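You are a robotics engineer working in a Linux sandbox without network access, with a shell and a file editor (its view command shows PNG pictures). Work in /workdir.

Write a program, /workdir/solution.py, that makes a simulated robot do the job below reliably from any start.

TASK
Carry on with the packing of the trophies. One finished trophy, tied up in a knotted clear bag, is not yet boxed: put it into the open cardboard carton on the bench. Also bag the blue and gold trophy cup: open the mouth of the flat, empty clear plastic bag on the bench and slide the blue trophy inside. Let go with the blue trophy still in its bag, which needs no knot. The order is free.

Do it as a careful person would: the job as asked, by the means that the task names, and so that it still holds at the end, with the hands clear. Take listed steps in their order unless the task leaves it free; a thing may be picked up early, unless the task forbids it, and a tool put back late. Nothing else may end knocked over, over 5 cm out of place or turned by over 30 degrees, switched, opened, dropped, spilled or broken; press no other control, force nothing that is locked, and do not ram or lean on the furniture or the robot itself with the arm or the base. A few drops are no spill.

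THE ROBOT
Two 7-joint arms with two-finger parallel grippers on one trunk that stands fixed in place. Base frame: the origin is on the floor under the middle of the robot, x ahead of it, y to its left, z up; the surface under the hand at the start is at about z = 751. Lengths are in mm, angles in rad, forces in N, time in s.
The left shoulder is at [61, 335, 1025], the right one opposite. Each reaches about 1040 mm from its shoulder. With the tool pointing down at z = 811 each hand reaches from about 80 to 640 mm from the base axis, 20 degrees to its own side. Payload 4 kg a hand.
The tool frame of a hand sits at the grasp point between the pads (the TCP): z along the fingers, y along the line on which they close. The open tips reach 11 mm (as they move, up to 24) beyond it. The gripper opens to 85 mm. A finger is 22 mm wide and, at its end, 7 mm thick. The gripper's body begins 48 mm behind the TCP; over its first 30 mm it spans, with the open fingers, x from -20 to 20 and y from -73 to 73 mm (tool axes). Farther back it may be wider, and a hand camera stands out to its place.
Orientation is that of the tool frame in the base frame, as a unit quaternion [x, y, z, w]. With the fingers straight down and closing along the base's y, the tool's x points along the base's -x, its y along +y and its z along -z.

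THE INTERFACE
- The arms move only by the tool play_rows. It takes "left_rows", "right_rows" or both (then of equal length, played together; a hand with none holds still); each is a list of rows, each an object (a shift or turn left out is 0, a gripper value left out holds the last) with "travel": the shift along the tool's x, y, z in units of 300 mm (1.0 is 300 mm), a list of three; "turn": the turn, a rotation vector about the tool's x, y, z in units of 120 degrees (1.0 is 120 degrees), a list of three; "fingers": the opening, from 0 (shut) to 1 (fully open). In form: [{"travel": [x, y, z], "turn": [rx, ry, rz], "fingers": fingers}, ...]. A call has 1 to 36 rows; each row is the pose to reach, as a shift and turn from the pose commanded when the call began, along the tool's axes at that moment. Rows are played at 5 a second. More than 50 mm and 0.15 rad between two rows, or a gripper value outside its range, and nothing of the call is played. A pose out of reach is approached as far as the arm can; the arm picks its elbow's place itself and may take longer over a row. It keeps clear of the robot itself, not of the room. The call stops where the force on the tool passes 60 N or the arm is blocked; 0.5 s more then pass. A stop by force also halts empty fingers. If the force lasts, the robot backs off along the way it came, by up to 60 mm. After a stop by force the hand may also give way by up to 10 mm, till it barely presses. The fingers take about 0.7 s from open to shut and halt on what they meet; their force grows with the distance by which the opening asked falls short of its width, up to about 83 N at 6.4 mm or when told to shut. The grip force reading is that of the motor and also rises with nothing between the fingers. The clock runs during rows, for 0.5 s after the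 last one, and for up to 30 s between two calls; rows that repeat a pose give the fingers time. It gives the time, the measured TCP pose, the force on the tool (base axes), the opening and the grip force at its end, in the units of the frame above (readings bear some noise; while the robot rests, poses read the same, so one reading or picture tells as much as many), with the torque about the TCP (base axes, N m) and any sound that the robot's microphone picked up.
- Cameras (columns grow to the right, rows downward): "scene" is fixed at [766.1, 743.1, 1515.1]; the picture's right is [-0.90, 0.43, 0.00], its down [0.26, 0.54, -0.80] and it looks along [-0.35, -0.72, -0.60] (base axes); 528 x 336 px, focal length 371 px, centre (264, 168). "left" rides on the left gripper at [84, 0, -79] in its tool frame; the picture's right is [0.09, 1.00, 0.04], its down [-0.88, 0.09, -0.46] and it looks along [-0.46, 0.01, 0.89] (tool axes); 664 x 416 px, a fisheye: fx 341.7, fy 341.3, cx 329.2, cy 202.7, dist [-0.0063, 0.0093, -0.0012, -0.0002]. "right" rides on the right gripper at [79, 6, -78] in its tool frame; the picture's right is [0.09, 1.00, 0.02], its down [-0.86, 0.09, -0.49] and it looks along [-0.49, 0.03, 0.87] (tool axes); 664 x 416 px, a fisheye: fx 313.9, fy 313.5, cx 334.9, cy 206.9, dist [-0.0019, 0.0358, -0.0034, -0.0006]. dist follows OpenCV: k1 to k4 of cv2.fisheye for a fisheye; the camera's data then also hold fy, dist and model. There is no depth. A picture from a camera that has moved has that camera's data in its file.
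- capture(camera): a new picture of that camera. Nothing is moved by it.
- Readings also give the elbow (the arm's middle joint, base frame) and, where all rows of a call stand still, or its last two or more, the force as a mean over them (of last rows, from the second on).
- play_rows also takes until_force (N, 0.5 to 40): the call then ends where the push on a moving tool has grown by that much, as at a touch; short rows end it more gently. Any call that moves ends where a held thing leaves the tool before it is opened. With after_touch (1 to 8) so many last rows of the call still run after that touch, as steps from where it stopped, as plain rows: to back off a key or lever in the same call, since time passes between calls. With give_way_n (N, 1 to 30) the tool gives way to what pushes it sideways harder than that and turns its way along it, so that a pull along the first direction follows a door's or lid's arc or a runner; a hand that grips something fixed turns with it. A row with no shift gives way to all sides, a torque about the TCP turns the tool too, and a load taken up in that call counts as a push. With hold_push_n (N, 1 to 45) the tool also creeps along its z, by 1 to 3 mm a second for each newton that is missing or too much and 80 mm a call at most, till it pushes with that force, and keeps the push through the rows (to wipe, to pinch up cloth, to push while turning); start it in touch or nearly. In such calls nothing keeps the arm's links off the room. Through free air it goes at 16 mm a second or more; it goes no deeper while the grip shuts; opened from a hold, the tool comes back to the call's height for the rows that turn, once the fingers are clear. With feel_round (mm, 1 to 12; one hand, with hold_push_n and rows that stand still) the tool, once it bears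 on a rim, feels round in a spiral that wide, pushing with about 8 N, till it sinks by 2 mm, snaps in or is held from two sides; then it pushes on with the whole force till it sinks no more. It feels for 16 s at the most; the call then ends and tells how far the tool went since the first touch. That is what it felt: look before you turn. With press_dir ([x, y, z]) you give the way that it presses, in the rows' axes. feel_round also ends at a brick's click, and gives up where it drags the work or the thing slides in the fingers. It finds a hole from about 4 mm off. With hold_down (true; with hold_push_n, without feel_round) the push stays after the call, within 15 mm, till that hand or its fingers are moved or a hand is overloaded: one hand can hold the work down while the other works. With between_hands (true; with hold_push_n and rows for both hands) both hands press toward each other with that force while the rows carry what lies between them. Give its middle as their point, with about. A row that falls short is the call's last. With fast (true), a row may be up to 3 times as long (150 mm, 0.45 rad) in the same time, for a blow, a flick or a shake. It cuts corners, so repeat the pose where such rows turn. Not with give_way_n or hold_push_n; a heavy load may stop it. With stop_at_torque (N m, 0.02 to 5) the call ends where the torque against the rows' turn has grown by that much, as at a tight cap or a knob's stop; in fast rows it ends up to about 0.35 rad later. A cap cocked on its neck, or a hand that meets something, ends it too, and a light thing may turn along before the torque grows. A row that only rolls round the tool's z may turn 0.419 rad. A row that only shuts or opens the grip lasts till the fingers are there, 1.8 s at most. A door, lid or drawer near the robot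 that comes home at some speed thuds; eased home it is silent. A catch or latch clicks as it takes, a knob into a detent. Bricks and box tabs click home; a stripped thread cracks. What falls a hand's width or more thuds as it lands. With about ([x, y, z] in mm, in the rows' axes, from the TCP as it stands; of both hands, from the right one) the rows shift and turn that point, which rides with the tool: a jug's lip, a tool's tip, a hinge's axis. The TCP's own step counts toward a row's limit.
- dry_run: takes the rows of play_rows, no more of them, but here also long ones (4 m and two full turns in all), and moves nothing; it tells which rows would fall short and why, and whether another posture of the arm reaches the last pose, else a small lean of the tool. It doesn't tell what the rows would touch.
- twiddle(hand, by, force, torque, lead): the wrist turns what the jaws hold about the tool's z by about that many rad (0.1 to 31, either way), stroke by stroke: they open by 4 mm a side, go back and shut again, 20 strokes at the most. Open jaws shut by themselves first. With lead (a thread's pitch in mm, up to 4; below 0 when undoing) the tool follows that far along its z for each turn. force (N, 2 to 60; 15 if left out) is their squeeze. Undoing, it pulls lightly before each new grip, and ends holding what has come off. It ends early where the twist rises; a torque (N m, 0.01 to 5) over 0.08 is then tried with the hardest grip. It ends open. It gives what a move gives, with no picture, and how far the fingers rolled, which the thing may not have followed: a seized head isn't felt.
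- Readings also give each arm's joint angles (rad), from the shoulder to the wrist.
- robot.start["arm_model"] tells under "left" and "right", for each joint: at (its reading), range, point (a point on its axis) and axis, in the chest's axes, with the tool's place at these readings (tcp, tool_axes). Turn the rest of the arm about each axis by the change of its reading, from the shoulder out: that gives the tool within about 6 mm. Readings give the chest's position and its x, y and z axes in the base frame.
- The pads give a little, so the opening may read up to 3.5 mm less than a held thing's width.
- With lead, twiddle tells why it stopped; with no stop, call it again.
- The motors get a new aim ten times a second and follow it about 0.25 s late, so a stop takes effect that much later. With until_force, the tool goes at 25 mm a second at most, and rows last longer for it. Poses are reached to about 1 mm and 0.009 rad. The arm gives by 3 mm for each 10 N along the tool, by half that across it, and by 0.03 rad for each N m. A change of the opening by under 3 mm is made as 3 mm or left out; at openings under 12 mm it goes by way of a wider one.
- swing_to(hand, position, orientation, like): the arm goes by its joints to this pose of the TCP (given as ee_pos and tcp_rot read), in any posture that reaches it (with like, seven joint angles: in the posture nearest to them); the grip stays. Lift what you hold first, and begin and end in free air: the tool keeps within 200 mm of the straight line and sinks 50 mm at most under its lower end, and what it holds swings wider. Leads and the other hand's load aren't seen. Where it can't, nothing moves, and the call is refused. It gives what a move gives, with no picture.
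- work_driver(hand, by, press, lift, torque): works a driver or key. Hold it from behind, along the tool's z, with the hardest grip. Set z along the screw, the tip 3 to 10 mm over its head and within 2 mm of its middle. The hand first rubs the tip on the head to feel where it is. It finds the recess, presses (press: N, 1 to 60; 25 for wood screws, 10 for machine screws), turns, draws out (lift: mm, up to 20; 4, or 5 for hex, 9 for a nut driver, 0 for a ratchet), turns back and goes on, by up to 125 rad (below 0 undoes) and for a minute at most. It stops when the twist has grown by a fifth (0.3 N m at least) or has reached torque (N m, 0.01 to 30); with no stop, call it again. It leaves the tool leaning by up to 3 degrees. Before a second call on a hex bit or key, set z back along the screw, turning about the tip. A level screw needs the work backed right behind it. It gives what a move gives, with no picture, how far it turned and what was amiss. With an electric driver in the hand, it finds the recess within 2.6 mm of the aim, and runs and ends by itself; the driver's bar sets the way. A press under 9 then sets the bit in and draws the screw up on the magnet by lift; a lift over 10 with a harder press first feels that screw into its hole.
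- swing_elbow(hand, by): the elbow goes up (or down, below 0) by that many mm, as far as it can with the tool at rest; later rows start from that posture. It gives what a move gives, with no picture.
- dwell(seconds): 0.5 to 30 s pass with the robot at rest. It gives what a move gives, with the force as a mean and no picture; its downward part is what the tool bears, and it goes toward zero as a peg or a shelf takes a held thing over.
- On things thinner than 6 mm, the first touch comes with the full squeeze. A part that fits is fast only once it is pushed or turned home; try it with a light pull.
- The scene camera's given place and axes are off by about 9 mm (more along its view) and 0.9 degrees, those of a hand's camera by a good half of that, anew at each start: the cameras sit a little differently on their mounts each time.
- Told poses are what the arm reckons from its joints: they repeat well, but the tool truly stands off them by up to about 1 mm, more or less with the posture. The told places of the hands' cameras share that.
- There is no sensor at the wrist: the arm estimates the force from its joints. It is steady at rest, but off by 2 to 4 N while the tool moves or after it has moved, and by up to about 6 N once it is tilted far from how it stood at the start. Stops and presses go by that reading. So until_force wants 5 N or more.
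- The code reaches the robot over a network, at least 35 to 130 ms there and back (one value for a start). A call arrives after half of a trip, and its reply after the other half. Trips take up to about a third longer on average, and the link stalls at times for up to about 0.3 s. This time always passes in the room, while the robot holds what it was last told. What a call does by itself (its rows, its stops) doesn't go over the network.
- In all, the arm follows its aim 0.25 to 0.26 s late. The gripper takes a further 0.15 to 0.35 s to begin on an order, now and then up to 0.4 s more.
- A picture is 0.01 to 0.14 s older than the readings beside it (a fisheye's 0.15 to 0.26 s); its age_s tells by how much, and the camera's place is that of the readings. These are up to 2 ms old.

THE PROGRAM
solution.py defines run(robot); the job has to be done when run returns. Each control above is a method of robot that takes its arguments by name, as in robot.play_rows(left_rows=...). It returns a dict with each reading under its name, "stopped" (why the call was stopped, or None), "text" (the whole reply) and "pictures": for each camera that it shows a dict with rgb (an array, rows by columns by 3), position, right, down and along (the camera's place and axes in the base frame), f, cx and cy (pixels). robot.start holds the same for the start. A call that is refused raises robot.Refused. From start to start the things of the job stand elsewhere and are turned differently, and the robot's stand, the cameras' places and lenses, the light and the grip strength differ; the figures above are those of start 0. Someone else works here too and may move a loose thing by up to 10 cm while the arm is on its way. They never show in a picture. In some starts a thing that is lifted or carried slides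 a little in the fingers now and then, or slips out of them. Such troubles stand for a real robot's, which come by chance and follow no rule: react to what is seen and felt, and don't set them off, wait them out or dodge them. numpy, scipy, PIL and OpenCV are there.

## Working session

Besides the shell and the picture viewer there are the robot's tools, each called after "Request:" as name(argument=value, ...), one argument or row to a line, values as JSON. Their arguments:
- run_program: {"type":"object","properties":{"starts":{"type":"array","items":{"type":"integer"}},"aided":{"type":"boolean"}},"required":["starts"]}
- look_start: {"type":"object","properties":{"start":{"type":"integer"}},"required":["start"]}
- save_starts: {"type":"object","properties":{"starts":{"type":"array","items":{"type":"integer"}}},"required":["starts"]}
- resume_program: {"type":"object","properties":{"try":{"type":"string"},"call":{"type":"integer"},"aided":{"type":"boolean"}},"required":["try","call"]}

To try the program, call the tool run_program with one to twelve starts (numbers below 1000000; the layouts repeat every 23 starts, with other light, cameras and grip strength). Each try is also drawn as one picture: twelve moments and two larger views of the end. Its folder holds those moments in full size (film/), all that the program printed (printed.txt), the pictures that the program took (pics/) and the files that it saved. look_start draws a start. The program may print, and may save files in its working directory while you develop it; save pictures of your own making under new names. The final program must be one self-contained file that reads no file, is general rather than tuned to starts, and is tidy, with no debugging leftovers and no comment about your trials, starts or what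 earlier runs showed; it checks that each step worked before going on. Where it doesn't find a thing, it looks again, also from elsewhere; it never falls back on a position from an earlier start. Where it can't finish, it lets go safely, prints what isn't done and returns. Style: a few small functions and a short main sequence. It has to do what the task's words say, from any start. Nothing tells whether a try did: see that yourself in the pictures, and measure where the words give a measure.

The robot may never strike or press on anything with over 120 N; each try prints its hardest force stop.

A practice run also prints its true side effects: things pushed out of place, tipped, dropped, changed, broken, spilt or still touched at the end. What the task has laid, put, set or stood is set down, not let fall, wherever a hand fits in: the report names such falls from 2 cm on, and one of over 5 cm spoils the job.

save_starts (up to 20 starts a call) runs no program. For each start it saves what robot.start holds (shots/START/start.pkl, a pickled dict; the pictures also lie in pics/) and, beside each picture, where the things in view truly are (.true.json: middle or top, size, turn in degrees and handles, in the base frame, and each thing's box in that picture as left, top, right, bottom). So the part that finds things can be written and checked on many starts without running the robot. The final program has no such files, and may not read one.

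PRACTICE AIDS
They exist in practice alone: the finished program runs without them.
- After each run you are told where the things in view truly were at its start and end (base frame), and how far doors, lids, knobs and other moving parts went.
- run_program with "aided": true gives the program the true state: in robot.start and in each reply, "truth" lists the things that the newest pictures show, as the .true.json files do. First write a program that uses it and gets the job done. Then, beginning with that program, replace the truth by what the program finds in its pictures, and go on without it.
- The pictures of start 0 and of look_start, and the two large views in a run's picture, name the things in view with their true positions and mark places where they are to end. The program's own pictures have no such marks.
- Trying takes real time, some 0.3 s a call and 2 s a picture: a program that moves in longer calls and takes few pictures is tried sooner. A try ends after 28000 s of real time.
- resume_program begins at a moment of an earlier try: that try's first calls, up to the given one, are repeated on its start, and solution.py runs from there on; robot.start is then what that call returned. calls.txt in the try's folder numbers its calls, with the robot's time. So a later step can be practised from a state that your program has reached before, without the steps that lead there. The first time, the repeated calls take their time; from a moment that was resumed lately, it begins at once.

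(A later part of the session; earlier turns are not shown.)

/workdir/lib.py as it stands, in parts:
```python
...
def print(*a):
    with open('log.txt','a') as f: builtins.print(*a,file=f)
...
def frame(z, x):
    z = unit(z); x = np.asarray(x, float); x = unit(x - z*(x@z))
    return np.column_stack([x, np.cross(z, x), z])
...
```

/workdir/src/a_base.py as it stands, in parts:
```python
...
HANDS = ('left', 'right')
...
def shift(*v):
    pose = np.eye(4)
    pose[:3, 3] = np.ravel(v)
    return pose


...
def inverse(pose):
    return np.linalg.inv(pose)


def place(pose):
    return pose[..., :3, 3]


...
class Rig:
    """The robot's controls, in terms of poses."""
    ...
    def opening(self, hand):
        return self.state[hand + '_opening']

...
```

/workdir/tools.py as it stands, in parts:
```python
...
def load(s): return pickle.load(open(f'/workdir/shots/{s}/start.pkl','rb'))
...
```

Request:
run_program(
  starts=[23,24,25,26,27,28,29,30,31,32,33,34],
  aided=true,
)

```text
start 23: the program ran to its end; ended at 25 s after 21 calls; force stops 0; side effects: stock cup lies mostly off the cloth; picture: runs/021_start23/film.png
truly, at the start (base frame, mm): knotted trophy pack middle [364.0, 293.0, 775.0], turned -1.0 degrees; packing carton middle [704.0, -302.0, 822.0], turned -83.0 degrees; trophy cup middle [398.0, -217.0, 783.0], turned 86.0 degrees; clear plastic bag middle [660.0, 24.0, 753.0]; packing carton near flap middle [512.0, -327.0, 944.0], turned to 140.3 degrees (shut 0.0, open 140.0); packing carton left flap middle [680.0, -119.0, 953.0], turned to 125.1 degrees (shut 0.0, open 125.0); trophy cup middle [585.0, 314.0, 783.0], turned -104.0 degrees; trophy lid middle [626.0, -193.0, 794.0], turned -68.0 degrees;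 bagged trophy middle [640.0, -308.0, 788.0]; trophy cup middle [641.0, -311.0, 790.0], turned -68.0 degrees; packing carton right flap middle [724.0, -462.0, 963.0], turned to 104.0 degrees (shut 0.0, open 110.0)
truly, at the end (base frame, mm): knotted trophy pack middle [364.0, 293.0, 775.0], turned -1.0 degrees; packing carton middle [704.0, -302.0, 822.0], turned -83.0 degrees; trophy cup middle [398.0, -217.0, 783.0], turned 86.0 degrees; clear plastic bag middle [660.0, 24.0, 753.0]; packing carton near flap middle [512.0, -327.0, 944.0], turned to 140.3 degrees (shut 0.0, open 140.0); packing carton left flap middle [680.0, -119.0, 953.0], turned to 125.1 degrees (shut 0.0, open 125.0); packing carton right flap middle [724.0, -462.0, 963.0], turned to 104.0 degrees (shut 0.0, open 110.0); trophy cup middle [585.0, 314.0, 783.0], turned -104.0 degrees; crumpled paper middle [439.0, -785.0, 776.0], turned -34.0 degrees
truly, parts that move: packing carton near flap turns from 0 (shut) to 140 (open) degrees: 140.3 at the start, 140.3 to 140.3 on the way, 140.3 at the end; packing carton left flap turns from 0 (shut) to 125 (open) degrees: 125.1 at the start, 125.1 to 125.1 on the way, 125.1 at the end; packing carton right flap turns from 0 (shut) to 110 (open) degrees: 104 at the start, 104 to 104 on the way, 104 at the end

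start 24: the program ran to its end; ended at 17 s after 18 calls; force stops 0; side effects: stock cup lies mostly off the cloth; picture: runs/021_start24/film.png
truly, at the start (base frame, mm): knotted trophy pack middle [386.0, 374.0, 891.0], turned 9.0 degrees; packing carton middle [770.0, -505.0, 945.0], turned -13.0 degrees; trophy cup middle [406.0, -204.0, 901.0], turned 90.0 degrees; clear plastic bag middle [725.0, 93.0, 867.0]; packing carton left flap middle [566.0, -457.0, 1093.0], turned to 125.1 degrees (shut 0.0, open 125.0)
truly, at the end (base frame, mm): knotted trophy pack middle [386.0, 374.0, 891.0], turned 9.0 degrees; packing carton middle [770.0, -505.0, 945.0], turned -13.0 degrees; trophy cup middle [406.0, -204.0, 901.0], turned 90.0 degrees; clear plastic bag middle [725.0, 93.0, 867.0]; packing carton left flap middle [566.0, -457.0, 1093.0], turned to 125.1 degrees (shut 0.0, open 125.0); trophy lid middle [623.0, -545.0, 913.0], turned -1.0 degrees; packing carton near flap middle [720.0, -719.0, 1083.0], turned to 140.3 degrees (shut 0.0, open 140.0)
truly, parts that move: packing carton left flap turns from 0 (shut) to 125 (open) degrees: 125.1 at the start, 125.1 to 125.1 on the way, 125.1 at the end; packing carton rear flap turns from 0 (shut) to 110 (open) degrees: 96 at the start, 96 to 96 on the way, 96 at the end; packing carton near flap turns from 0 (shut) to 140 (open) degrees: 140.3 at the start, 140.3 to 140.3 on the way, 140.3 at the end

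start 25: the program ran to its end; ended at 16 s after 18 calls; force stops 0; side effects: stock cup lies mostly off the cloth; picture: runs/021_start25/film.png
truly, at the start (base frame, mm): knotted trophy pack middle [374.0, 357.0, 882.0], turned 19.0 degrees; packing carton middle [749.0, -303.0, 936.0], turned -8.0 degrees; trophy cup middle [407.0, -204.0, 892.0], turned 72.0 degrees; clear plastic bag middle [714.0, 97.0, 858.0]; packing carton left flap middle [543.0, -273.0, 1082.0], turned to 125.1 degrees (shut 0.0, open 125.0); packing carton rear flap middle [773.0, -140.0, 1101.0], turned to 96.0 degrees (shut 0.0, open 110.0)
truly, at the end (base frame, mm): knotted trophy pack middle [374.0, 357.0, 882.0], turned 19.0 degrees; packing carton middle [749.0, -303.0, 936.0], turned -8.0 degrees; trophy cup middle [407.0, -204.0, 892.0], turned 72.0 degrees; clear plastic bag middle [714.0, 97.0, 858.0]; packing carton left flap middle [543.0, -273.0, 1082.0], turned to 125.1 degrees (shut 0.0, open 125.0); packing carton near flap middle [717.0, -519.0, 1073.0], turned to 140.1 degrees (shut 0.0, open 140.0); packing carton rear flap middle [773.0, -140.0, 1101.0], turned to 96.0 degrees (shut 0.0, open 110.0)
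truly, parts that move: packing carton left flap turns from 0 (shut) to 125 (open) degrees: 125.1 at the start, 125.1 to 125.1 on the way, 125.1 at the end; packing carton rear flap turns from 0 (shut) to 110 (open) degrees: 96 at the start, 96 to 96 on the way, 96 at the end; packing carton near flap turns from 0 (shut) to 140 (open) degrees: 140.1 at the start, 140.1 to 140.1 on the way, 140.1 at the end

start 26: the program ran to its end; ended at 16 s after 18 calls; force stops 0; side effects: stock cup lies mostly off the cloth; picture: runs/021_start26/film.png
truly, at the start (base frame, mm): knotted trophy pack middle [405.0, 348.0, 875.0], turned -3.0 degrees; packing carton middle [713.0, -434.0, 928.0], turned 91.0 degrees; trophy cup middle [382.0, -222.0, 884.0], turned 67.0 degrees; clear plastic bag middle [712.0, 46.0, 851.0]; packing carton rear flap middle [550.0, -437.0, 1091.0], turned to 96.0 degrees (shut 0.0, open 110.0); packing carton right flap middle [710.0, -254.0, 1085.0], turned to 104.0 degrees (shut 0.0, open 110.0)
truly, at the end (base frame, mm): knotted trophy pack middle [405.0, 348.0, 875.0], turned -3.0 degrees; packing carton middle [713.0, -434.0, 928.0], turned 91.0 degrees; trophy cup middle [382.0, -222.0, 884.0], turned 67.0 degrees; clear plastic bag middle [712.0, 46.0, 851.0]; packing carton rear flap middle [550.0, -437.0, 1091.0], turned to 96.0 degrees (shut 0.0, open 110.0); packing carton left flap middle [718.0, -640.0, 1073.0], turned to 125.1 degrees (shut 0.0, open 125.0); trophy lid middle [645.0, -567.0, 896.0], turned 91.0 degrees; bagged trophy middle [642.0, -438.0, 889.0]; trophy cup middle [627.0, 369.0, 884.0], turned -85.0 degrees; trophy cup middle [642.0, -435.0, 891.0], turned 91.0 degrees
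truly, parts that move: packing carton rear flap turns from 0 (shut) to 110 (open) degrees: 96 at the start, 96 to 96 on the way, 96 at the end; packing carton right flap turns from 0 (shut) to 110 (open) degrees: 104 at the start, 104 to 104 on the way, 104 at the end; packing carton left flap turns from 0 (shut) to 125 (open) degrees: 125.1 at the start, 125.1 to 125.1 on the way, 125.1 at the end

start 27: the program ran to its end; ended at 16 s after 18 calls; force stops 0; side effects: stock cup lies mostly off the cloth; picture: runs/021_start27/film.png
truly, at the start (base frame, mm): knotted trophy pack middle [561.0, 432.0, 859.0], turned -3.0 degrees; packing carton middle [931.0, -489.0, 911.0], turned -113.0 degrees; trophy cup middle [509.0, -110.0, 869.0], turned 66.0 degrees; clear plastic bag middle [839.0, 147.0, 836.0]
truly, at the end (base frame, mm): knotted trophy pack middle [561.0, 432.0, 859.0], turned -3.0 degrees; packing carton middle [931.0, -489.0, 911.0], turned -113.0 degrees; trophy cup middle [509.0, -110.0, 869.0], turned 66.0 degrees; clear plastic bag middle [839.0, 147.0, 836.0]; packing carton near flap middle [735.0, -407.0, 1044.0], turned to 140.2 degrees (shut 0.0, open 140.0)
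truly, parts that move: packing carton near flap turns from 0 (shut) to 140 (open) degrees: 140.2 at the start, 140.2 to 140.2 on the way, 140.2 at the end

start 28: the program ran to its end; ended at 21 s after 19 calls; force stops 0; side effects: stock cup lies mostly off the cloth; picture: runs/021_start28/film.png
truly, at the start (base frame, mm): knotted trophy pack middle [397.0, 268.0, 851.0], turned 13.0 degrees; packing carton middle [691.0, -401.0, 903.0], turned -5.0 degrees; trophy cup middle [355.0, -271.0, 860.0], turned 64.0 degrees; clear plastic bag middle [693.0, -21.0, 827.0]; packing carton left flap middle [488.0, -384.0, 1046.0], turned to 125.1 degrees (shut 0.0, open 125.0); packing carton rear flap middle [705.0, -240.0, 1065.0], turned to 96.0 degrees (shut 0.0, open 110.0); bagged trophy middle [695.0, -330.0, 865.0]; trophy cup middle [697.0, -331.0, 867.0], turned -4.0 degrees
truly, at the end (base frame, mm): knotted trophy pack middle [397.0, 268.0, 851.0], turned 13.0 degrees; packing carton middle [691.0, -401.0, 903.0], turned -5.0 degrees; trophy cup middle [355.0, -271.0, 860.0], turned 64.0 degrees; clear plastic bag middle [693.0, -21.0, 827.0]; packing carton left flap middle [488.0, -384.0, 1046.0], turned to 125.1 degrees (shut 0.0, open 125.0); packing carton near flap middle [672.0, -613.0, 1037.0], turned to 140.1 degrees (shut 0.0, open 140.0); trophy lid middle [555.0, -461.0, 872.0], turned -20.0 degrees; trophy cup middle [624.0, 300.0, 860.0], turned -87.0 degrees; bagged trophy middle [682.0, -472.0, 865.0]
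truly, parts that move: packing carton left flap turns from 0 (shut) to 125 (open) degrees: 125.1 at the start, 125.1 to 125.1 on the way, 125.1 at the end; packing carton rear flap turns from 0 (shut) to 110 (open) degrees: 96 at the start, 96 to 96 on the way, 96 at the end; packing carton near flap turns from 0 (shut) to 140 (open) degrees: 140.1 at the start, 140.1 to 140.1 on the way, 140.1 at the end

start 29: the program ran to its end; ended at 24 s after 21 calls; force stops 0; side effects: stock cup lies mostly off the cloth; picture: runs/021_start29/film.png
truly, at the start (base frame, mm): knotted trophy pack middle [393.0, 397.0, 855.0], turned 5.0 degrees; packing carton middle [859.0, -574.0, 907.0], turned -41.0 degrees; trophy cup middle [400.0, -184.0, 864.0], turned 89.0 degrees; clear plastic bag middle [714.0, 103.0, 831.0]
truly, at the end (base frame, mm): knotted trophy pack middle [393.0, 397.0, 855.0], turned 5.0 degrees; packing carton middle [859.0, -574.0, 907.0], turned -41.0 degrees; trophy cup middle [400.0, -184.0, 864.0], turned 89.0 degrees; clear plastic bag middle [714.0, 103.0, 831.0]; packing carton left flap middle [703.0, -441.0, 1052.0], turned to 125.1 degrees (shut 0.0, open 125.0); packing carton near flap middle [719.0, -737.0, 1043.0], turned to 140.2 degrees (shut 0.0, open 140.0); crumpled paper middle [545.0, -754.0, 857.0], turned -18.0 degrees
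truly, parts that move: packing carton left flap turns from 0 (shut) to 125 (open) degrees: 125.1 at the start, 125.1 to 125.1 on the way, 125.1 at the end; packing carton near flap turns from 0 (shut) to 140 (open) degrees: 140.2 at the start, 140.2 to 140.2 on the way, 140.2 at the end

start 30: the program ran to its end; ended at 24 s after 21 calls; force stops 0; side effects: stock cup lies mostly off the cloth; picture: runs/021_start30/film.png
truly, at the start (base frame, mm): knotted trophy pack middle [313.0, 289.0, 880.0], turned 22.0 degrees; packing carton middle [579.0, -646.0, 934.0], turned -88.0 degrees; trophy cup middle [321.0, -282.0, 890.0], turned 87.0 degrees; clear plastic bag middle [650.0, 2.0, 856.0]; packing carton left flap middle [572.0, -436.0, 1082.0], turned to 125.1 degrees (shut 0.0, open 125.0); packing carton near flap middle [359.0, -653.0, 1072.0], turned to 140.3 degrees (shut 0.0, open 140.0); trophy lid middle [502.0, -514.0, 902.0], turned -75.0 degrees
truly, at the end (base frame, mm): knotted trophy pack middle [313.0, 289.0, 880.0], turned 22.0 degrees; packing carton middle [579.0, -646.0, 934.0], turned -88.0 degrees; trophy cup middle [321.0, -282.0, 890.0], turned 87.0 degrees; clear plastic bag middle [650.0, 2.0, 856.0]; packing carton near flap middle [359.0, -653.0, 1072.0], turned to 140.3 degrees (shut 0.0, open 140.0); packing carton left flap middle [572.0, -436.0, 1082.0], turned to 125.1 degrees (shut 0.0, open 125.0); trophy lid middle [502.0, -514.0, 902.0], turned -75.0 degrees; bagged trophy middle [506.0, -646.0, 895.0]; packing carton right flap middle [585.0, -829.0, 1094.0], turned to 104.0 degrees (shut 0.0, open 110.0); trophy cup middle [507.0, -648.0, 897.0], turned -75.0 degrees; trophy cup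 middle [554.0, 328.0, 890.0], turned -83.0 degrees; packing carton rear flap middle [746.0, -640.0, 1101.0], turned to 96.0 degrees (shut 0.0, open 110.0); trophy lid middle [648.0, -509.0, 902.0], turned -76.0 degrees; bagged trophy middle [652.0, -641.0, 895.0]
truly, parts that move: packing carton left flap turns from 0 (shut) to 125 (open) degrees: 125.1 at the start, 125.1 to 125.1 on the way, 125.1 at the end; packing carton near flap turns from 0 (shut) to 140 (open) degrees: 140.3 at the start, 140.3 to 140.3 on the way, 140.3 at the end; packing carton rear flap turns from 0 (shut) to 110 (open) degrees: 96 at the start, 96 to 96 on the way, 96 at the end; packing carton right flap turns from 0 (shut) to 110 (open) degrees: 104 at the start, 104 to 104 on the way, 104 at the end

start 31: the program ran to its end; ended at 19 s after 18 calls; force stops 0; side effects: stock cup lies mostly off the cloth; picture: runs/021_start31/film.png
truly, at the start (base frame, mm): knotted trophy pack middle [377.0, 340.0, 874.0], turned 19.0 degrees; packing carton middle [744.0, -274.0, 927.0], turned -174.0 degrees; trophy cup middle [420.0, -230.0, 884.0], turned 92.0 degrees; clear plastic bag middle [724.0, 78.0, 850.0]; packing carton right flap middle [563.0, -293.0, 1087.0], turned to 104.0 degrees (shut 0.0, open 110.0); packing carton near flap middle [721.0, -57.0, 1065.0], turned to 140.0 degrees (shut 0.0, open 140.0)
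truly, at the end (base frame, mm): knotted trophy pack middle [377.0, 340.0, 874.0], turned 19.0 degrees; packing carton middle [744.0, -274.0, 927.0], turned -174.0 degrees; trophy cup middle [420.0, -230.0, 884.0], turned 92.0 degrees; clear plastic bag middle [724.0, 78.0, 850.0]; packing carton right flap middle [563.0, -293.0, 1087.0], turned to 104.0 degrees (shut 0.0, open 110.0); packing carton near flap middle [721.0, -57.0, 1065.0], turned to 140.0 degrees (shut 0.0, open 140.0); packing carton rear flap middle [761.0, -439.0, 1093.0], turned to 96.0 degrees (shut 0.0, open 110.0); trophy cup middle [603.0, 393.0, 884.0], turned -78.0 degrees
truly, parts that move: packing carton right flap turns from 0 (shut) to 110 (open) degrees: 104 at the start, 104 to 104 on the way, 104 at the end; packing carton near flap turns from 0 (shut) to 140 (open) degrees: 140 at the start, 140 to 140 on the way, 140 at the end; packing carton rear flap turns from 0 (shut) to 110 (open) degrees: 96 at the start, 96 to 96 on the way, 96 at the end

start 32: the program ran to its end; ended at 21 s after 20 calls; force stops 0; side effects: stock cup lies mostly off the cloth; picture: runs/021_start32/film.png
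truly, at the start (base frame, mm): knotted trophy pack middle [384.0, 313.0, 773.0], turned -1.0 degrees; packing carton middle [686.0, -466.0, 820.0], turned 133.0 degrees; trophy cup middle [405.0, -194.0, 781.0], turned 108.0 degrees; clear plastic bag middle [653.0, 60.0, 751.0]; packing carton right flap middle [577.0, -349.0, 960.0], turned to 104.0 degrees (shut 0.0, open 110.0); packing carton rear flap middle [580.0, -566.0, 965.0], turned to 96.0 degrees (shut 0.0, open 110.0)
truly, at the end (base frame, mm): knotted trophy pack middle [384.0, 313.0, 773.0], turned -1.0 degrees; packing carton middle [686.0, -466.0, 820.0], turned 133.0 degrees; trophy cup middle [405.0, -194.0, 781.0], turned 108.0 degrees; clear plastic bag middle [653.0, 60.0, 751.0]; packing carton rear flap middle [580.0, -566.0, 965.0], turned to 96.0 degrees (shut 0.0, open 110.0); packing carton right flap middle [577.0, -349.0, 960.0], turned to 104.0 degrees (shut 0.0, open 110.0); trophy cup middle [563.0, 343.0, 781.0], turned -82.0 degrees; crumpled paper middle [513.0, -690.0, 773.0], turned 36.0 degrees; ink pad middle [900.0, 139.0, 1309.0], turned -1.0 degrees
truly, parts that move: packing carton right flap turns from 0 (shut) to 110 (open) degrees: 104 at the start, 104 to 104 on the way, 104 at the end; packing carton rear flap turns from 0 (shut) to 110 (open) degrees: 96 at the start, 96 to 96 on the way, 96 at the end

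start 33: the program ran to its end; ended at 18 s after 18 calls; force stops 0; side effects: stock cup lies mostly off the cloth; picture: runs/021_start33/film.png
truly, at the start (base frame, mm): knotted trophy pack middle [391.0, 399.0, 892.0], turned 19.0 degrees; packing carton middle [850.0, -436.0, 946.0], turned 43.0 degrees; trophy cup middle [427.0, -174.0, 902.0], turned 92.0 degrees; clear plastic bag middle [732.0, 134.0, 868.0]; packing carton rear flap middle [737.0, -314.0, 1112.0], turned to 96.0 degrees (shut 0.0, open 110.0)
truly, at the end (base frame, mm): knotted trophy pack middle [391.0, 399.0, 892.0], turned 19.0 degrees; packing carton middle [850.0, -436.0, 946.0], turned 43.0 degrees; trophy cup middle [427.0, -174.0, 902.0], turned 92.0 degrees; clear plastic bag middle [732.0, 134.0, 868.0]; packing carton left flap middle [696.0, -578.0, 1093.0], turned to 125.1 degrees (shut 0.0, open 125.0); packing carton rear flap middle [737.0, -314.0, 1112.0], turned to 96.0 degrees (shut 0.0, open 110.0)
truly, parts that move: packing carton rear flap turns from 0 (shut) to 110 (open) degrees: 96 at the start, 96 to 96 on the way, 96 at the end; packing carton left flap turns from 0 (shut) to 125 (open) degrees: 125.1 at the start, 125.1 to 125.1 on the way, 125.1 at the end

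start 34: the program ran to its end; ended at 16 s after 18 calls; force stops 0; side effects: stock cup lies mostly off the cloth; picture: runs/021_start34/film.png
truly, at the start (base frame, mm): knotted trophy pack middle [339.0, 346.0, 844.0], turned 6.0 degrees; packing carton middle [738.0, -484.0, 896.0], turned 83.0 degrees; trophy cup middle [370.0, -187.0, 853.0], turned 72.0 degrees; clear plastic bag middle [669.0, 106.0, 821.0]; packing carton rear flap middle [578.0, -465.0, 1057.0], turned to 96.0 degrees (shut 0.0, open 110.0)
truly, at the end (base frame, mm): knotted trophy pack middle [339.0, 346.0, 844.0], turned 6.0 degrees; packing carton middle [738.0, -484.0, 896.0], turned 83.0 degrees; trophy cup middle [370.0, -187.0, 853.0], turned 72.0 degrees; clear plastic bag middle [669.0, 106.0, 821.0]; packing carton rear flap middle [578.0, -465.0, 1057.0], turned to 96.0 degrees (shut 0.0, open 110.0); packing carton left flap middle [714.0, -685.0, 1039.0], turned to 125.1 degrees (shut 0.0, open 125.0); trophy lid middle [653.0, -604.0, 865.0], turned 85.0 degrees; bagged trophy middle [668.0, -477.0, 858.0]; trophy cup middle [554.0, 414.0, 853.0], turned -98.0 degrees
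truly, parts that move: packing carton rear flap turns from 0 (shut) to 110 (open) degrees: 96 at the start, 96 to 96 on the way, 96 at the end; packing carton right flap turns from 0 (shut) to 110 (open) degrees: 104 at the start, 104 to 104 on the way, 104 at the end; packing carton left flap turns from 0 (shut) to 125 (open) degrees: 125.1 at the start, 125.1 to 125.1 on the way, 125.1 at the end
```

Request:
run_program(
  starts=[35,36,37,38,39,40,41,42,43,44,45],
  aided=true,
)

```text
start 35: the program ran to its end; ended at 16 s after 18 calls; force stops 0; side effects: stock cup lies mostly off the cloth; picture: runs/022_start35/film.png
truly, at the start (base frame, mm): knotted trophy pack middle [312.0, 338.0, 764.0], turned 32.0 degrees; packing carton middle [789.0, -457.0, 810.0], turned 5.0 degrees; trophy cup middle [395.0, -156.0, 772.0], turned 97.0 degrees; clear plastic bag middle [638.0, 126.0, 743.0]
truly, at the end (base frame, mm): knotted trophy pack middle [312.0, 338.0, 764.0], turned 32.0 degrees; packing carton middle [789.0, -457.0, 810.0], turned 5.0 degrees; trophy cup middle [395.0, -156.0, 772.0], turned 97.0 degrees; clear plastic bag middle [638.0, 126.0, 743.0]; packing carton left flap middle [609.0, -472.0, 937.0], turned to 125.0 degrees (shut 0.0, open 125.0); ink pad middle [869.0, 235.0, 1291.0], turned 6.0 degrees; packing slip middle [877.0, 69.0, 1284.0], its own corners [[822.0, 132.0, 1284.0], [836.0, -4.0, 1284.0], [933.0, 6.0, 1284.0], [918.0, 142.0, 1284.0]], 100% lying open; rubber stamp middle [836.0, 370.0, 1320.0], turned -84.0 degrees
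truly, parts that move: packing carton left flap turns from 0 (shut) to 125 (open) degrees: 125 at the start, 125 to 125 on the way, 125 at the end

start 36: the program ran to its end; ended at 25 s after 21 calls; force stops 0; side effects: stock cup lies mostly off the cloth; picture: runs/022_start36/film.png
truly, at the start (base frame, mm): knotted trophy pack middle [342.0, 280.0, 773.0], turned 28.0 degrees; packing carton middle [751.0, -451.0, 820.0], turned -132.0 degrees; trophy cup middle [367.0, -220.0, 782.0], turned 71.0 degrees; clear plastic bag middle [640.0, 39.0, 752.0]; packing carton near flap middle [608.0, -324.0, 940.0], turned to 140.3 degrees (shut 0.0, open 140.0); trophy cup middle [543.0, 317.0, 782.0], turned -80.0 degrees
truly, at the end (base frame, mm): knotted trophy pack middle [342.0, 280.0, 773.0], turned 28.0 degrees; packing carton middle [751.0, -451.0, 820.0], turned -132.0 degrees; trophy cup middle [367.0, -220.0, 782.0], turned 71.0 degrees; clear plastic bag middle [640.0, 39.0, 752.0]; packing carton right flap middle [645.0, -569.0, 958.0], turned to 104.0 degrees (shut 0.0, open 110.0); packing carton near flap middle [608.0, -324.0, 940.0], turned to 140.3 degrees (shut 0.0, open 140.0); trophy cup middle [543.0, 317.0, 782.0], turned -80.0 degrees; crumpled paper middle [504.0, -690.0, 774.0], turned -33.0 degrees; ink pad middle [883.0, 125.0, 1305.0], turned 0.0 degrees
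truly, parts that move: packing carton near flap turns from 0 (shut) to 140 (open) degrees: 140.3 at the start, 140.3 to 140.3 on the way, 140.3 at the end; packing carton right flap turns from 0 (shut) to 110 (open) degrees: 104 at the start, 104 to 104 on the way, 104 at the end

start 37: the program ran to its end; ended at 17 s after 18 calls; force stops 0; side effects: stock cup lies mostly off the cloth; picture: runs/022_start37/film.png
truly, at the start (base frame, mm): knotted trophy pack middle [333.0, 365.0, 881.0], turned 22.0 degrees; packing carton middle [903.0, -524.0, 934.0], turned -78.0 degrees; trophy cup middle [362.0, -211.0, 890.0], turned 92.0 degrees; clear plastic bag middle [664.0, 95.0, 857.0]
truly, at the end (base frame, mm): knotted trophy pack middle [333.0, 365.0, 881.0], turned 22.0 degrees; packing carton middle [903.0, -524.0, 934.0], turned -78.0 degrees; trophy cup middle [362.0, -211.0, 890.0], turned 92.0 degrees; clear plastic bag middle [664.0, 95.0, 857.0]; packing carton near flap middle [690.0, -570.0, 1071.0], turned to 140.3 degrees (shut 0.0, open 140.0); trophy cup middle [543.0, 408.0, 890.0], turned -78.0 degrees
truly, parts that move: packing carton near flap turns from 0 (shut) to 140 (open) degrees: 140.3 at the start, 140.3 to 140.3 on the way, 140.3 at the end

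start 38: the program ran to its end; ended at 22 s after 20 calls; force stops 0; side effects: stock cup lies mostly off the cloth; picture: runs/022_start38/film.png
truly, at the start (base frame, mm): knotted trophy pack middle [407.0, 295.0, 873.0], turned 21.0 degrees; packing carton middle [817.0, -635.0, 927.0], turned 9.0 degrees; trophy cup middle [366.0, -287.0, 883.0], turned 66.0 degrees; clear plastic bag middle [702.0, -18.0, 849.0]
truly, at the end (base frame, mm): knotted trophy pack middle [407.0, 295.0, 873.0], turned 21.0 degrees; packing carton middle [817.0, -635.0, 927.0], turned 9.0 degrees; trophy cup middle [366.0, -287.0, 883.0], turned 66.0 degrees; clear plastic bag middle [702.0, -18.0, 849.0]; packing carton left flap middle [611.0, -668.0, 1074.0], turned to 125.0 degrees (shut 0.0, open 125.0); trophy cup middle [620.0, 309.0, 883.0], turned -85.0 degrees; packing carton rear flap middle [791.0, -471.0, 1092.0], turned to 96.0 degrees (shut 0.0, open 110.0)
truly, parts that move: packing carton left flap turns from 0 (shut) to 125 (open) degrees: 125 at the start, 125 to 125 on the way, 125 at the end; packing carton rear flap turns from 0 (shut) to 110 (open) degrees: 96 at the start, 96 to 96 on the way, 96 at the end

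start 39: the program ran to its end; ended at 22 s after 20 calls; force stops 0; side effects: stock cup lies mostly off the cloth; picture: runs/022_start39/film.png
truly, at the start (base frame, mm): knotted trophy pack middle [417.0, 300.0, 859.0], turned 1.0 degrees; packing carton middle [717.0, -594.0, 911.0], turned -5.0 degrees; trophy cup middle [381.0, -258.0, 869.0], turned 85.0 degrees; clear plastic bag middle [712.0, 1.0, 836.0]; packing carton left flap middle [515.0, -576.0, 1054.0], turned to 125.1 degrees (shut 0.0, open 125.0); packing carton rear flap middle [731.0, -433.0, 1072.0], turned to 96.0 degrees (shut 0.0, open 110.0)
truly, at the end (base frame, mm): knotted trophy pack middle [417.0, 300.0, 859.0], turned 1.0 degrees; packing carton middle [717.0, -594.0, 911.0], turned -5.0 degrees; trophy cup middle [381.0, -258.0, 869.0], turned 85.0 degrees; clear plastic bag middle [712.0, 1.0, 836.0]; packing carton left flap middle [515.0, -576.0, 1054.0], turned to 125.1 degrees (shut 0.0, open 125.0); packing carton rear flap middle [731.0, -433.0, 1072.0], turned to 96.0 degrees (shut 0.0, open 110.0); trophy lid middle [582.0, -652.0, 880.0], turned 11.0 degrees; trophy cup middle [633.0, 319.0, 869.0], turned -85.0 degrees; packing carton near flap middle [699.0, -805.0, 1045.0], turned to 140.2 degrees (shut 0.0, open 140.0)
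truly, parts that move: packing carton left flap turns from 0 (shut) to 125 (open) degrees: 125.1 at the start, 125.1 to 125.1 on the way, 125.1 at the end; packing carton rear flap turns from 0 (shut) to 110 (open) degrees: 96 at the start, 96 to 96 on the way, 96 at the end; packing carton near flap turns from 0 (shut) to 140 (open) degrees: 140.2 at the start, 140.2 to 140.2 on the way, 140.2 at the end

start 40: the program ran to its end; ended at 24 s after 21 calls; force stops 0; side effects: stock cup lies mostly off the cloth; picture: runs/022_start40/film.png
truly, at the start (base frame, mm): knotted trophy pack middle [375.0, 248.0, 772.0], turned 3.0 degrees; packing carton middle [712.0, -567.0, 819.0], turned -31.0 degrees; trophy cup middle [350.0, -264.0, 780.0], turned 86.0 degrees; clear plastic bag middle [647.0, -24.0, 751.0]; packing carton left flap middle [554.0, -473.0, 949.0], turned to 125.1 degrees (shut 0.0, open 125.0); trophy cup middle [571.0, 265.0, 780.0], turned -84.0 degrees
truly, at the end (base frame, mm): knotted trophy pack middle [375.0, 248.0, 772.0], turned 3.0 degrees; packing carton middle [712.0, -567.0, 819.0], turned -31.0 degrees; trophy cup middle [350.0, -264.0, 780.0], turned 86.0 degrees; clear plastic bag middle [647.0, -24.0, 751.0]; packing carton left flap middle [554.0, -473.0, 949.0], turned to 125.1 degrees (shut 0.0, open 125.0); packing carton near flap middle [613.0, -733.0, 941.0], turned to 140.2 degrees (shut 0.0, open 140.0); trophy cup middle [571.0, 265.0, 780.0], turned -84.0 degrees
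truly, parts that move: packing carton left flap turns from 0 (shut) to 125 (open) degrees: 125.1 at the start, 125.1 to 125.1 on the way, 125.1 at the end; packing carton near flap turns from 0 (shut) to 140 (open) degrees: 140.2 at the start, 140.2 to 140.2 on the way, 140.2 at the end; packing carton rear flap turns from 0 (shut) to 110 (open) degrees: 96 at the start, 96 to 96 on the way, 96 at the end

start 41: the program ran to its end; ended at 17 s after 18 calls; force stops 0; side effects: stock cup lies mostly off the cloth; picture: runs/022_start41/film.png
truly, at the start (base frame, mm): knotted trophy pack middle [396.0, 216.0, 764.0], turned -1.0 degrees; packing carton middle [626.0, -322.0, 811.0], turned -8.0 degrees; trophy cup middle [399.0, -290.0, 773.0], turned 104.0 degrees; clear plastic bag middle [664.0, -54.0, 743.0]; packing carton left flap middle [444.0, -296.0, 941.0], turned to 125.0 degrees (shut 0.0, open 125.0); packing carton rear flap middle [647.0, -178.0, 957.0], turned to 96.0 degrees (shut 0.0, open 110.0)
truly, at the end (base frame, mm): knotted trophy pack middle [396.0, 216.0, 764.0], turned -1.0 degrees; packing carton middle [626.0, -322.0, 811.0], turned -8.0 degrees; trophy cup middle [399.0, -290.0, 773.0], turned 104.0 degrees; clear plastic bag middle [664.0, -54.0, 743.0]; packing carton near flap middle [598.0, -513.0, 933.0], turned to 140.1 degrees (shut 0.0, open 140.0); packing carton left flap middle [444.0, -296.0, 941.0], turned to 125.0 degrees (shut 0.0, open 125.0); rubber stamp middle [910.0, 151.0, 1330.0], turned -95.0 degrees; packing carton rear flap middle [647.0, -178.0, 957.0], turned to 96.0 degrees (shut 0.0, open 110.0)
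truly, parts that move: packing carton left flap turns from 0 (shut) to 125 (open) degrees: 125 at the start, 125 to 125 on the way, 125 at the end; packing carton rear flap turns from 0 (shut) to 110 (open) degrees: 96 at the start, 96 to 96 on the way, 96 at the end; packing carton near flap turns from 0 (shut) to 140 (open) degrees: 140.1 at the start, 140.1 to 140.1 on the way, 140.1 at the end

start 42: the program ran to its end; ended at 18 s after 19 calls; force stops 0; side effects: stock cup lies mostly off the cloth; picture: runs/022_start42/film.png
truly, at the start (base frame, mm): knotted trophy pack middle [324.0, 377.0, 876.0], turned 16.0 degrees; packing carton middle [703.0, -475.0, 930.0], turned 115.0 degrees; trophy cup middle [377.0, -211.0, 886.0], turned 89.0 degrees; clear plastic bag middle [657.0, 82.0, 852.0]; packing carton right flap middle [626.0, -309.0, 1089.0], turned to 104.0 degrees (shut 0.0, open 110.0); packing carton rear flap middle [552.0, -545.0, 1096.0], turned to 96.0 degrees (shut 0.0, open 110.0)
truly, at the end (base frame, mm): knotted trophy pack middle [324.0, 377.0, 876.0], turned 16.0 degrees; packing carton middle [703.0, -475.0, 930.0], turned 115.0 degrees; trophy cup middle [377.0, -211.0, 886.0], turned 89.0 degrees; clear plastic bag middle [657.0, 82.0, 852.0]; packing carton rear flap middle [552.0, -545.0, 1096.0], turned to 96.0 degrees (shut 0.0, open 110.0); packing carton right flap middle [626.0, -309.0, 1089.0], turned to 104.0 degrees (shut 0.0, open 110.0); bagged trophy middle [638.0, -508.0, 891.0]; trophy cup middle [637.0, -505.0, 893.0], turned 122.0 degrees; trophy cup middle [549.0, 405.0, 886.0], turned -100.0 degrees
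truly, parts that move: packing carton right flap turns from 0 (shut) to 110 (open) degrees: 104 at the start, 104 to 104 on the way, 104 at the end; packing carton rear flap turns from 0 (shut) to 110 (open) degrees: 96 at the start, 96 to 96 on the way, 96 at the end

start 43: the program ran to its end; ended at 24 s after 21 calls; force stops 0; side effects: stock cup lies mostly off the cloth; picture: runs/022_start43/film.png
truly, at the start (base frame, mm): knotted trophy pack middle [310.0, 323.0, 778.0], turned 19.0 degrees; packing carton middle [787.0, -498.0, 826.0], turned -180.0 degrees; trophy cup middle [380.0, -179.0, 787.0], turned 96.0 degrees; clear plastic bag middle [633.0, 113.0, 757.0]; packing carton right flap middle [624.0, -498.0, 968.0], turned to 104.0 degrees (shut 0.0, open 110.0); packing carton near flap middle [786.0, -302.0, 949.0], turned to 140.2 degrees (shut 0.0, open 140.0)
truly, at the end (base frame, mm): knotted trophy pack middle [310.0, 323.0, 778.0], turned 19.0 degrees; packing carton middle [787.0, -498.0, 826.0], turned -180.0 degrees; trophy cup middle [380.0, -179.0, 787.0], turned 96.0 degrees; clear plastic bag middle [633.0, 113.0, 757.0]; packing carton right flap middle [624.0, -498.0, 968.0], turned to 104.0 degrees (shut 0.0, open 110.0); ink pad middle [872.0, 225.0, 1323.0], turned 6.0 degrees; crumpled paper middle [584.0, -650.0, 783.0], turned -19.0 degrees; packing slip middle [881.0, 54.0, 1316.0], its own corners [[824.0, 119.0, 1316.0], [839.0, -21.0, 1316.0], [938.0, -10.0, 1316.0], [923.0, 130.0, 1316.0]], 100% lying open; trophy cup middle [506.0, 386.0, 787.0], turned -74.0 degrees
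truly, parts that move: packing carton right flap turns from 0 (shut) to 110 (open) degrees: 104 at the start, 104 to 104 on the way, 104 at the end; packing carton near flap turns from 0 (shut) to 140 (open) degrees: 140.2 at the start, 140.2 to 140.2 on the way, 140.2 at the end

start 44: the program ran to its end; ended at 16 s after 18 calls; force stops 0; side effects: stock cup lies mostly off the cloth; picture: runs/022_start44/film.png
truly, at the start (base frame, mm): knotted trophy pack middle [366.0, 342.0, 892.0], turned 24.0 degrees; packing carton middle [797.0, -477.0, 946.0], turned 110.0 degrees; trophy cup middle [436.0, -228.0, 902.0], turned 111.0 degrees; clear plastic bag middle [708.0, 76.0, 868.0]; packing carton right flap middle [735.0, -304.0, 1107.0], turned to 104.0 degrees (shut 0.0, open 110.0)
truly, at the end (base frame, mm): knotted trophy pack middle [366.0, 342.0, 892.0], turned 24.0 degrees; packing carton middle [797.0, -477.0, 946.0], turned 110.0 degrees; trophy cup middle [436.0, -228.0, 902.0], turned 111.0 degrees; clear plastic bag middle [708.0, 76.0, 868.0]; packing carton rear flap middle [639.0, -534.0, 1114.0], turned to 96.0 degrees (shut 0.0, open 110.0); trophy cup middle [590.0, 396.0, 902.0], turned -98.0 degrees; packing carton right flap middle [735.0, -304.0, 1107.0], turned to 104.0 degrees (shut 0.0, open 110.0)
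truly, parts that move: packing carton right flap turns from 0 (shut) to 110 (open) degrees: 104 at the start, 104 to 104 on the way, 104 at the end; packing carton rear flap turns from 0 (shut) to 110 (open) degrees: 96 at the start, 96 to 96 on the way, 96 at the end

start 45: the program ran to its end; ended at 17 s after 18 calls; force stops 0; side effects: stock cup lies mostly off the cloth; picture: runs/022_start45/film.png
truly, at the start (base frame, mm): knotted trophy pack middle [394.0, 276.0, 765.0], turned 19.0 degrees; packing carton middle [724.0, -341.0, 812.0], turned -3.0 degrees; trophy cup middle [379.0, -212.0, 774.0], turned 85.0 degrees; clear plastic bag middle [676.0, 17.0, 744.0]; packing carton left flap middle [543.0, -331.0, 939.0], turned to 125.1 degrees (shut 0.0, open 125.0); packing carton rear flap middle [732.0, -197.0, 956.0], turned to 96.0 degrees (shut 0.0, open 110.0)
truly, at the end (base frame, mm): knotted trophy pack middle [394.0, 276.0, 765.0], turned 19.0 degrees; packing carton middle [724.0, -341.0, 812.0], turned -3.0 degrees; trophy cup middle [379.0, -212.0, 774.0], turned 85.0 degrees; clear plastic bag middle [676.0, 17.0, 744.0]; packing carton left flap middle [543.0, -331.0, 939.0], turned to 125.1 degrees (shut 0.0, open 125.0); packing carton near flap middle [713.0, -531.0, 931.0], turned to 140.3 degrees (shut 0.0, open 140.0)
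truly, parts that move: packing carton left flap turns from 0 (shut) to 125 (open) degrees: 125.1 at the start, 125.1 to 125.1 on the way, 125.1 at the end; packing carton rear flap turns from 0 (shut) to 110 (open) degrees: 96 at the start, 96 to 96 on the way, 96 at the end; packing carton near flap turns from 0 (shut) to 140 (open) degrees: 140.3 at the start, 140.3 to 140.3 on the way, 140.3 at the end
```

```bash
cd /workdir; python -c "import cv2,scipy,numpy;print(cv2.__version__,scipy.__version__,numpy.__version__,hasattr(cv2,'SIFT_create'))"; ls -d runs/02[12]* | wc -l
```

```text
4.12.0 1.16.1 2.3.5 True
23
```

```bash
cd /workdir && cat > src/b_view.py <<'EOF'

# ---------------------------------------------------------------- pictures

def blur(image, sigma):
    return cv2.GaussianBlur(image, (0, 0), sigma)


def mounted(pose, error):
    """A camera's pose, corrected by a shift and a rotation vector in its own axes."""
    step = shift(error[:3])
    step[:3, :3] = cv2.Rodrigues(error[3:])[0]
    return pose @ step


class View:
    """One picture with its camera, and maps of it that hardly depend on the light's strength."""

    def __init__(self, picture, camera, rig):
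        self.camera, self.mounts = camera, rig.mounts
        self.told = shift(picture['position'])
        self.told[:3, :3] = np.transpose([picture['right'], picture['down'], picture['along']])
        self.focal = np.array([picture['f'], picture.get('fy', picture['f'])])
        self.centre = np.array([picture['cx'], picture['cy']]) - .5
        self.angles = np.linspace(0, 1.45, 600)
        self.radii = (self.angles * np.polyval([*picture['dist'][::-1], 1], self.angles ** 2)
                      if 'dist' in picture else np.tan(self.angles))
        self.rgb = np.ascontiguousarray(picture['rgb'], np.uint8)
        red, green, blue = np.moveaxis(np.log(blur(np.float32(self.rgb), .7) + 10), 2, 0)
        self.light, self.blueness, self.coolness = (red + green + blue) / 3, blue - green, blue - red
        self.usable = self.clear_of_gripper(rig) if camera in HANDS else np.ones(red.shape, bool)

    @property
    def pose(self):
        return mounted(self.told, self.mounts[self.camera])

    def clear_of_gripper(self, rig):
        in_tool = inverse(rig.pose(self.camera)) @ self.told
        rays = self.rays(np.dstack(np.indices(self.light.shape)[::-1])) @ in_tool[:3, :3].T
        reach = (in_tool[0, 3] - 5) / np.maximum(-rays[..., :1], 1e-3)
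        _, across, along = np.moveaxis(place(in_tool) + rays * reach, 2, 0)
        beside = np.abs(across) - rig.opening(self.camera) / 2
        gripper = (along < 38 - 1.1 * np.maximum(beside - 10, 0)) & ((beside > -8) | (along < -35))
        black = ndimage.binary_opening(self.rgb.max(2) < 4, iterations=2)
        return ~gripper & ~ndimage.binary_dilation(black, iterations=5)

    def rays(self, pixels):
        """Unit rays in the camera's axes."""
        flat = (pixels - self.centre) / self.focal
        radius = np.linalg.norm(flat, axis=-1, keepdims=True) + 1e-9
        angle = np.interp(radius, self.radii, self.angles)
        return np.concatenate([flat / radius * np.sin(angle), np.cos(angle)], -1)

    def pixels(self, points):
        pose = self.pose
        local = (points - place(pose)) @ pose[:3, :3]
        radius = np.linalg.norm(local[..., :2], axis=-1, keepdims=True) + 1e-9
        spread = np.interp(np.arctan2(radius, local[..., 2:]), self.angles, self.radii, right=9)
        return self.centre + self.focal * spread * local[..., :2] / radius

    def at(self, image, points):
        """A map's values where the points appear; NaN where they can't be seen."""
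        pixels = np.float32(self.pixels(points)).reshape(-1, points.shape[-2], 2)
        masked = np.where(self.usable, np.float32(image), np.float32('nan'))
        return cv2.remap(masked, pixels, None, cv2.INTER_LINEAR, borderValue=np.nan).reshape(points.shape[:-1])


def plane(frame, reach_x, reach_y, pitch):
    """A grid of points on a frame's xy plane, indexed [x, y]."""
    x, y = (np.arange(-int(reach / pitch), int(reach / pitch) + 1) * pitch for reach in (reach_x, reach_y))
    return place(frame) + x[:, None, None] * frame[:3, 0] + y[:, None] * frame[:3, 1]


def matched_rays(views):
    """For the features that two views share: the views' numbers and the two rays."""
    sift, features, pairs, rays = cv2.SIFT_create(contrastThreshold=.012), [], [], []
    for view in views:
        spots, codes = sift.detectAndCompute(cv2.cvtColor(view.rgb, cv2.COLOR_RGB2GRAY), np.uint8(view.usable))
        features.append((view.rays(np.array([spot.pt for spot in spots]) - .25), codes))
    for i, j in itertools.combinations(range(len(views)), 2):
        for best, second in cv2.BFMatcher().knnMatch(features[i][1], features[j][1], k=2):
            if best.distance < .78 * second.distance:
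                pairs.append((i, j))
                rays.append((features[i][0][best.queryIdx], features[j][0][best.trainIdx]))
    return np.array(pairs), np.array(rays)


def calibrate(rig, views):
    """Find how the cameras truly sit on their mounts: rays to the same feature must meet."""
    pairs, rays = matched_rays(views)
    usual = np.array([3, 3, 3, .006, .006, .006]) * [[1], [1], [2]]

    def misses(errors):
        rig.mounts.update(zip(rig.mounts, errors.reshape(3, 6) * usual))
        poses = np.array([view.pose for view in views])[pairs]
        a, b = np.einsum('nkij,nkj->kni', poses[..., :3, :3], rays)
        base = place(poses[:, 1]) - place(poses[:, 0])
        lever = np.linalg.norm(np.cross(base, a), axis=1) + np.linalg.norm(np.cross(base, b), axis=1) + 100
        return 450 * (np.cross(a, b) * base).sum(1) / lever

    errors = np.zeros(18)
    for tolerance in (6, 3, 1.5, 1, .7, .7):
        weights = 1 / (1 + (misses(errors) / tolerance) ** 2) / tolerance
        errors = optimize.least_squares(lambda e: np.r_[weights * misses(e), e], errors).x
    misses(errors)


def bench_height(views):
    """The height at which the grain of the bench lines up in all views."""
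    def agreement(height, pitch):
        grid = plane(shift(540, 0, height), 260, 420, pitch)
        tops = [view.at(blur(view.light, pitch / 3), grid) for view in views]
        grain = np.nan_to_num([np.tanh((top - blur(top, 2)) / .015) for top in tops])
        return (grain.sum(0) ** 2).sum() / (grain ** 2).sum()

    lowest = min(view.pose[2, 3] for view in views)
    rough = max(np.arange(lowest - 620, lowest - 220, 5), key=lambda height: agreement(height, 5))
    return max(rough + np.arange(-8, 8.1, .5), key=lambda height: agreement(height, 2))

EOF
cat > dev.py <<'EOF'
import glob,pickle,time,sys,os
for f in sorted(glob.glob('/workdir/src/*.py')): exec(compile(open(f).read(),f,'exec'))
from tools import sheet, truth as truth_of
np.set_printoptions(precision=2,suppress=True,linewidth=200)
class Rb: pass
def dataset(s):
    start,raw,state=pickle.load(open(sorted(glob.glob(f'/workdir/runs/02[12]_start{s}/data.pkl'))[-1],'rb'))
    r=Rb(); r.start=start; rig=Rig(r); views=[]
    for p in raw:
        if p['tool'] is not None:
            h=p['camera']; rig.state={h+'_ee_pos':p['tool'][:3,3],h+'_tcp_rot':Rotation.from_matrix(p['tool'][:3,:3]).as_quat(),h+'_opening':p['opening']}
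        views.append(View(p,p['camera'],rig))
    rig.state=state
    T=truth_of(s) if s<43 else start['truth']; g=lambda n:[t for t in T if t['name']==n]
    car=g('packing carton')[0]
    tr=dict(zt=car['foot_top_z'][0],k=car['size'][0]/293,carton=(*car['centre'][:2],car['yaw']),pack=np.array(g('knotted trophy pack')[0]['centre']),trophy=np.array(min(g('trophy cup'),key=lambda t:np.hypot(t['centre'][0]-400,t['centre'][1]+200))['centre']),bag=np.array(g('clear plastic bag')[0]['corners']))
    if os.path.exists(f'/workdir/v/cal{s}.pkl'): m,tr['zv']=pickle.load(open(f'/workdir/v/cal{s}.pkl','rb')); rig.mounts.update(m)
    return rig,views,tr
ALL=range(23,46)
EOF
cat > t4.py <<'EOF'
from dev import *
for s in ALL:
    rig,views,tr=dataset(s); t0=time.time()
    calibrate(rig,views); t1=time.time()
    z=bench_height([v for v in views if v.camera in HANDS])
    pickle.dump((rig.mounts,z),open(f'v/cal{s}.pkl','wb'))
    print(s,round(z-tr['zt'],1),round(tr['zt']/tr['k']),*[m*[1,1,1,57,57,57] for m in rig.mounts.values()],round(t1-t0,1),round(time.time()-t1,1))
EOF
python t4.py
```

```text
23 1.2 751 [-5.67  1.67 -7.84  0.16 -0.6   0.14] [-0.42 -1.68 -0.02  0.3  -0.23 -0.45] [ 6.82  4.38 -5.32 -0.67  0.03  0.11] 3.5 4.1
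24 0.3 763 [-2.82  0.38  6.99  0.   -0.49 -0.23] [ 0.19  1.55  6.81  0.72 -0.25  0.35] [ 6.58 -2.28  1.99 -0.2   0.63  0.09] 2.9 4.1
25 0.9 762 [  5.5    0.34 -11.28   0.13   0.07  -0.16] [-1.81  4.62  2.99  0.27  0.23  0.35] [ 4.8   1.2   8.97  0.8  -0.1  -0.44] 2.7 4.2
26 0.6 763 [-0.48  2.84 -0.34 -0.3   0.25  0.46] [ 0.67  3.61 -6.36 -0.56  0.13 -0.26] [-2.87  2.43 -3.84 -0.34 -0.31  0.06] 3.4 4.2
27 -0.3 764 [ 2.16  5.7   2.79 -0.01 -0.4  -0.32] [-0.91  0.3  11.05 -0.4   0.09  0.19] [-0.03 -6.5   3.69  0.51  1.37 -0.25] 3.4 4.2
28 0.3 751 [-5.28  3.58  2.24  0.39 -0.33  0.2 ] [ 0.36  0.58  1.24 -0.13  0.13 -0.13] [-2.01 -0.12  2.31 -0.75 -0.27 -0.11] 2.5 4.2
29 0.5 747 [-3.98 -1.35 -0.16  0.23  0.18  0.44] [-2.16  4.42 -5.64  0.11 -0.26 -0.5 ] [ 3.35  3.87  0.3  -0.6   0.15 -0.58] 3.1 4.2
30 0.5 754 [-0.03 -4.72 -9.15  0.08  0.1   0.49] [ -3.36   1.33 -11.58   0.11  -0.15  -0.22] [ 0.72  2.21 -0.04 -0.84  0.   -0.39] 3.2 4.2
31 0.9 750 [-2.43  2.01 -1.57  0.79 -0.26 -0.12] [ 1.15  0.58  4.2  -0.14  0.1  -0.55] [-1.53 -0.92  8.06  0.6   0.23  0.41] 2.7 4.3
32 1.9 757 [ 0.49  4.86 -2.7  -0.08 -0.5   0.06] [-1.14  5.98  6.49  0.36  0.12  0.18] [ 4.53 -2.14 -4.63 -0.04  0.5   0.96] 2.2 3.9
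33 2.7 763 [ 3.64  2.66  0.92  0.17  0.08 -0.21] [ 0.59  5.19 -4.35 -0.07  0.01  0.26] [-6.68 -5.65  2.07 -0.04 -0.74  0.66] 2.4 4.3
34 1.1 747 [ 3.03 -0.88  3.14 -0.55 -0.09 -0.22] [-1.18 -1.49 -1.12  0.3  -0.2   0.46] [ 1.14  4.5  -2.91  0.01  0.26  0.56] 3.6 4.2
35 0.5 762 [ 2.93  2.09  6.64 -0.27  0.11 -0.01] [-2.67  8.04 -7.35  0.   -0.51 -0.58] [ 2.42 -0.56 -5.41 -0.17  0.12  0.71] 2.4 4.1
36 1.1 763 [ 0.31  4.9   8.83 -0.77  0.27 -0.43] [-1.89  0.76  2.99  0.26 -0.11 -0.1 ] [  2.41   3.96 -15.23  -0.61  -0.12  -0.62] 3.3 4.0
37 -0.8 764 [-0.71  2.07 -0.51 -0.04 -0.4   0.69] [-1.55 -2.17 -4.95  0.23 -0.26  0.27] [ 1.31 -3.77  6.08  0.08  0.83  0.52] 2.9 4.0
38 -0.6 752 [ 3.27  0.42  6.06  0.25 -0.27 -0.12] [ 3.77 -0.8  -4.8   0.22  0.8  -0.02] [-0.09  0.31 -0.32 -0.29  0.99 -0.07] 2.9 3.9
39 -0.0 761 [ 2.32  7.83 -0.39 -0.05  0.05  0.09] [ 5.11  7.11  4.24 -0.08  0.13  0.02] [  1.83  -6.86 -13.55   0.27   0.79   0.26] 2.8 4.0
40 0.2 752 [-0.21 -1.11 -0.55  0.52  0.1   0.04] [ 8.41 -0.32  0.2  -0.08  0.09 -0.  ] [ 2.17 -1.81  4.5   0.07 -1.06 -0.28] 3.3 3.9
41 2.1 749 [ -5.49   2.52 -10.12   0.11  -0.28   0.06] [-1.23  3.11  3.31 -0.24  0.16 -0.44] [-2.39  0.13 14.21  0.1  -0.29 -0.18] 2.3 3.9
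42 0.2 749 [ 4.04  4.25  0.74 -0.29  0.15 -0.32] [-0.75  1.08  4.31  0.06  0.4   0.19] [ 1.79 -1.29 -1.86  0.81  0.31 -0.03] 2.9 3.8
43 1.3 750 [-1.54  0.43 -0.81 -0.28 -0.03  0.12] [-2.67 -0.3   0.67  0.05  0.21  0.39] [ 6.28 -2.34 -9.   -0.15  0.19 -0.59] 3.2 3.8
44 2.2 762 [-3.14 -2.26  1.85 -0.35 -0.   -0.5 ] [ 4.78 -1.78 -2.75  0.14 -0.4  -0.16] [-2.24 -2.19  2.36  0.39 -0.33 -0.3 ] 2.6 3.9
45 0.6 758 [-1.54 -4.37 -6.33 -0.03 -0.71 -0.29] [-0.61  5.57 -8.13 -0.25 -0.68 -0.1 ] [-5.63 -0.77  8.07  0.49  0.1  -0.32] 3.3 3.8
```

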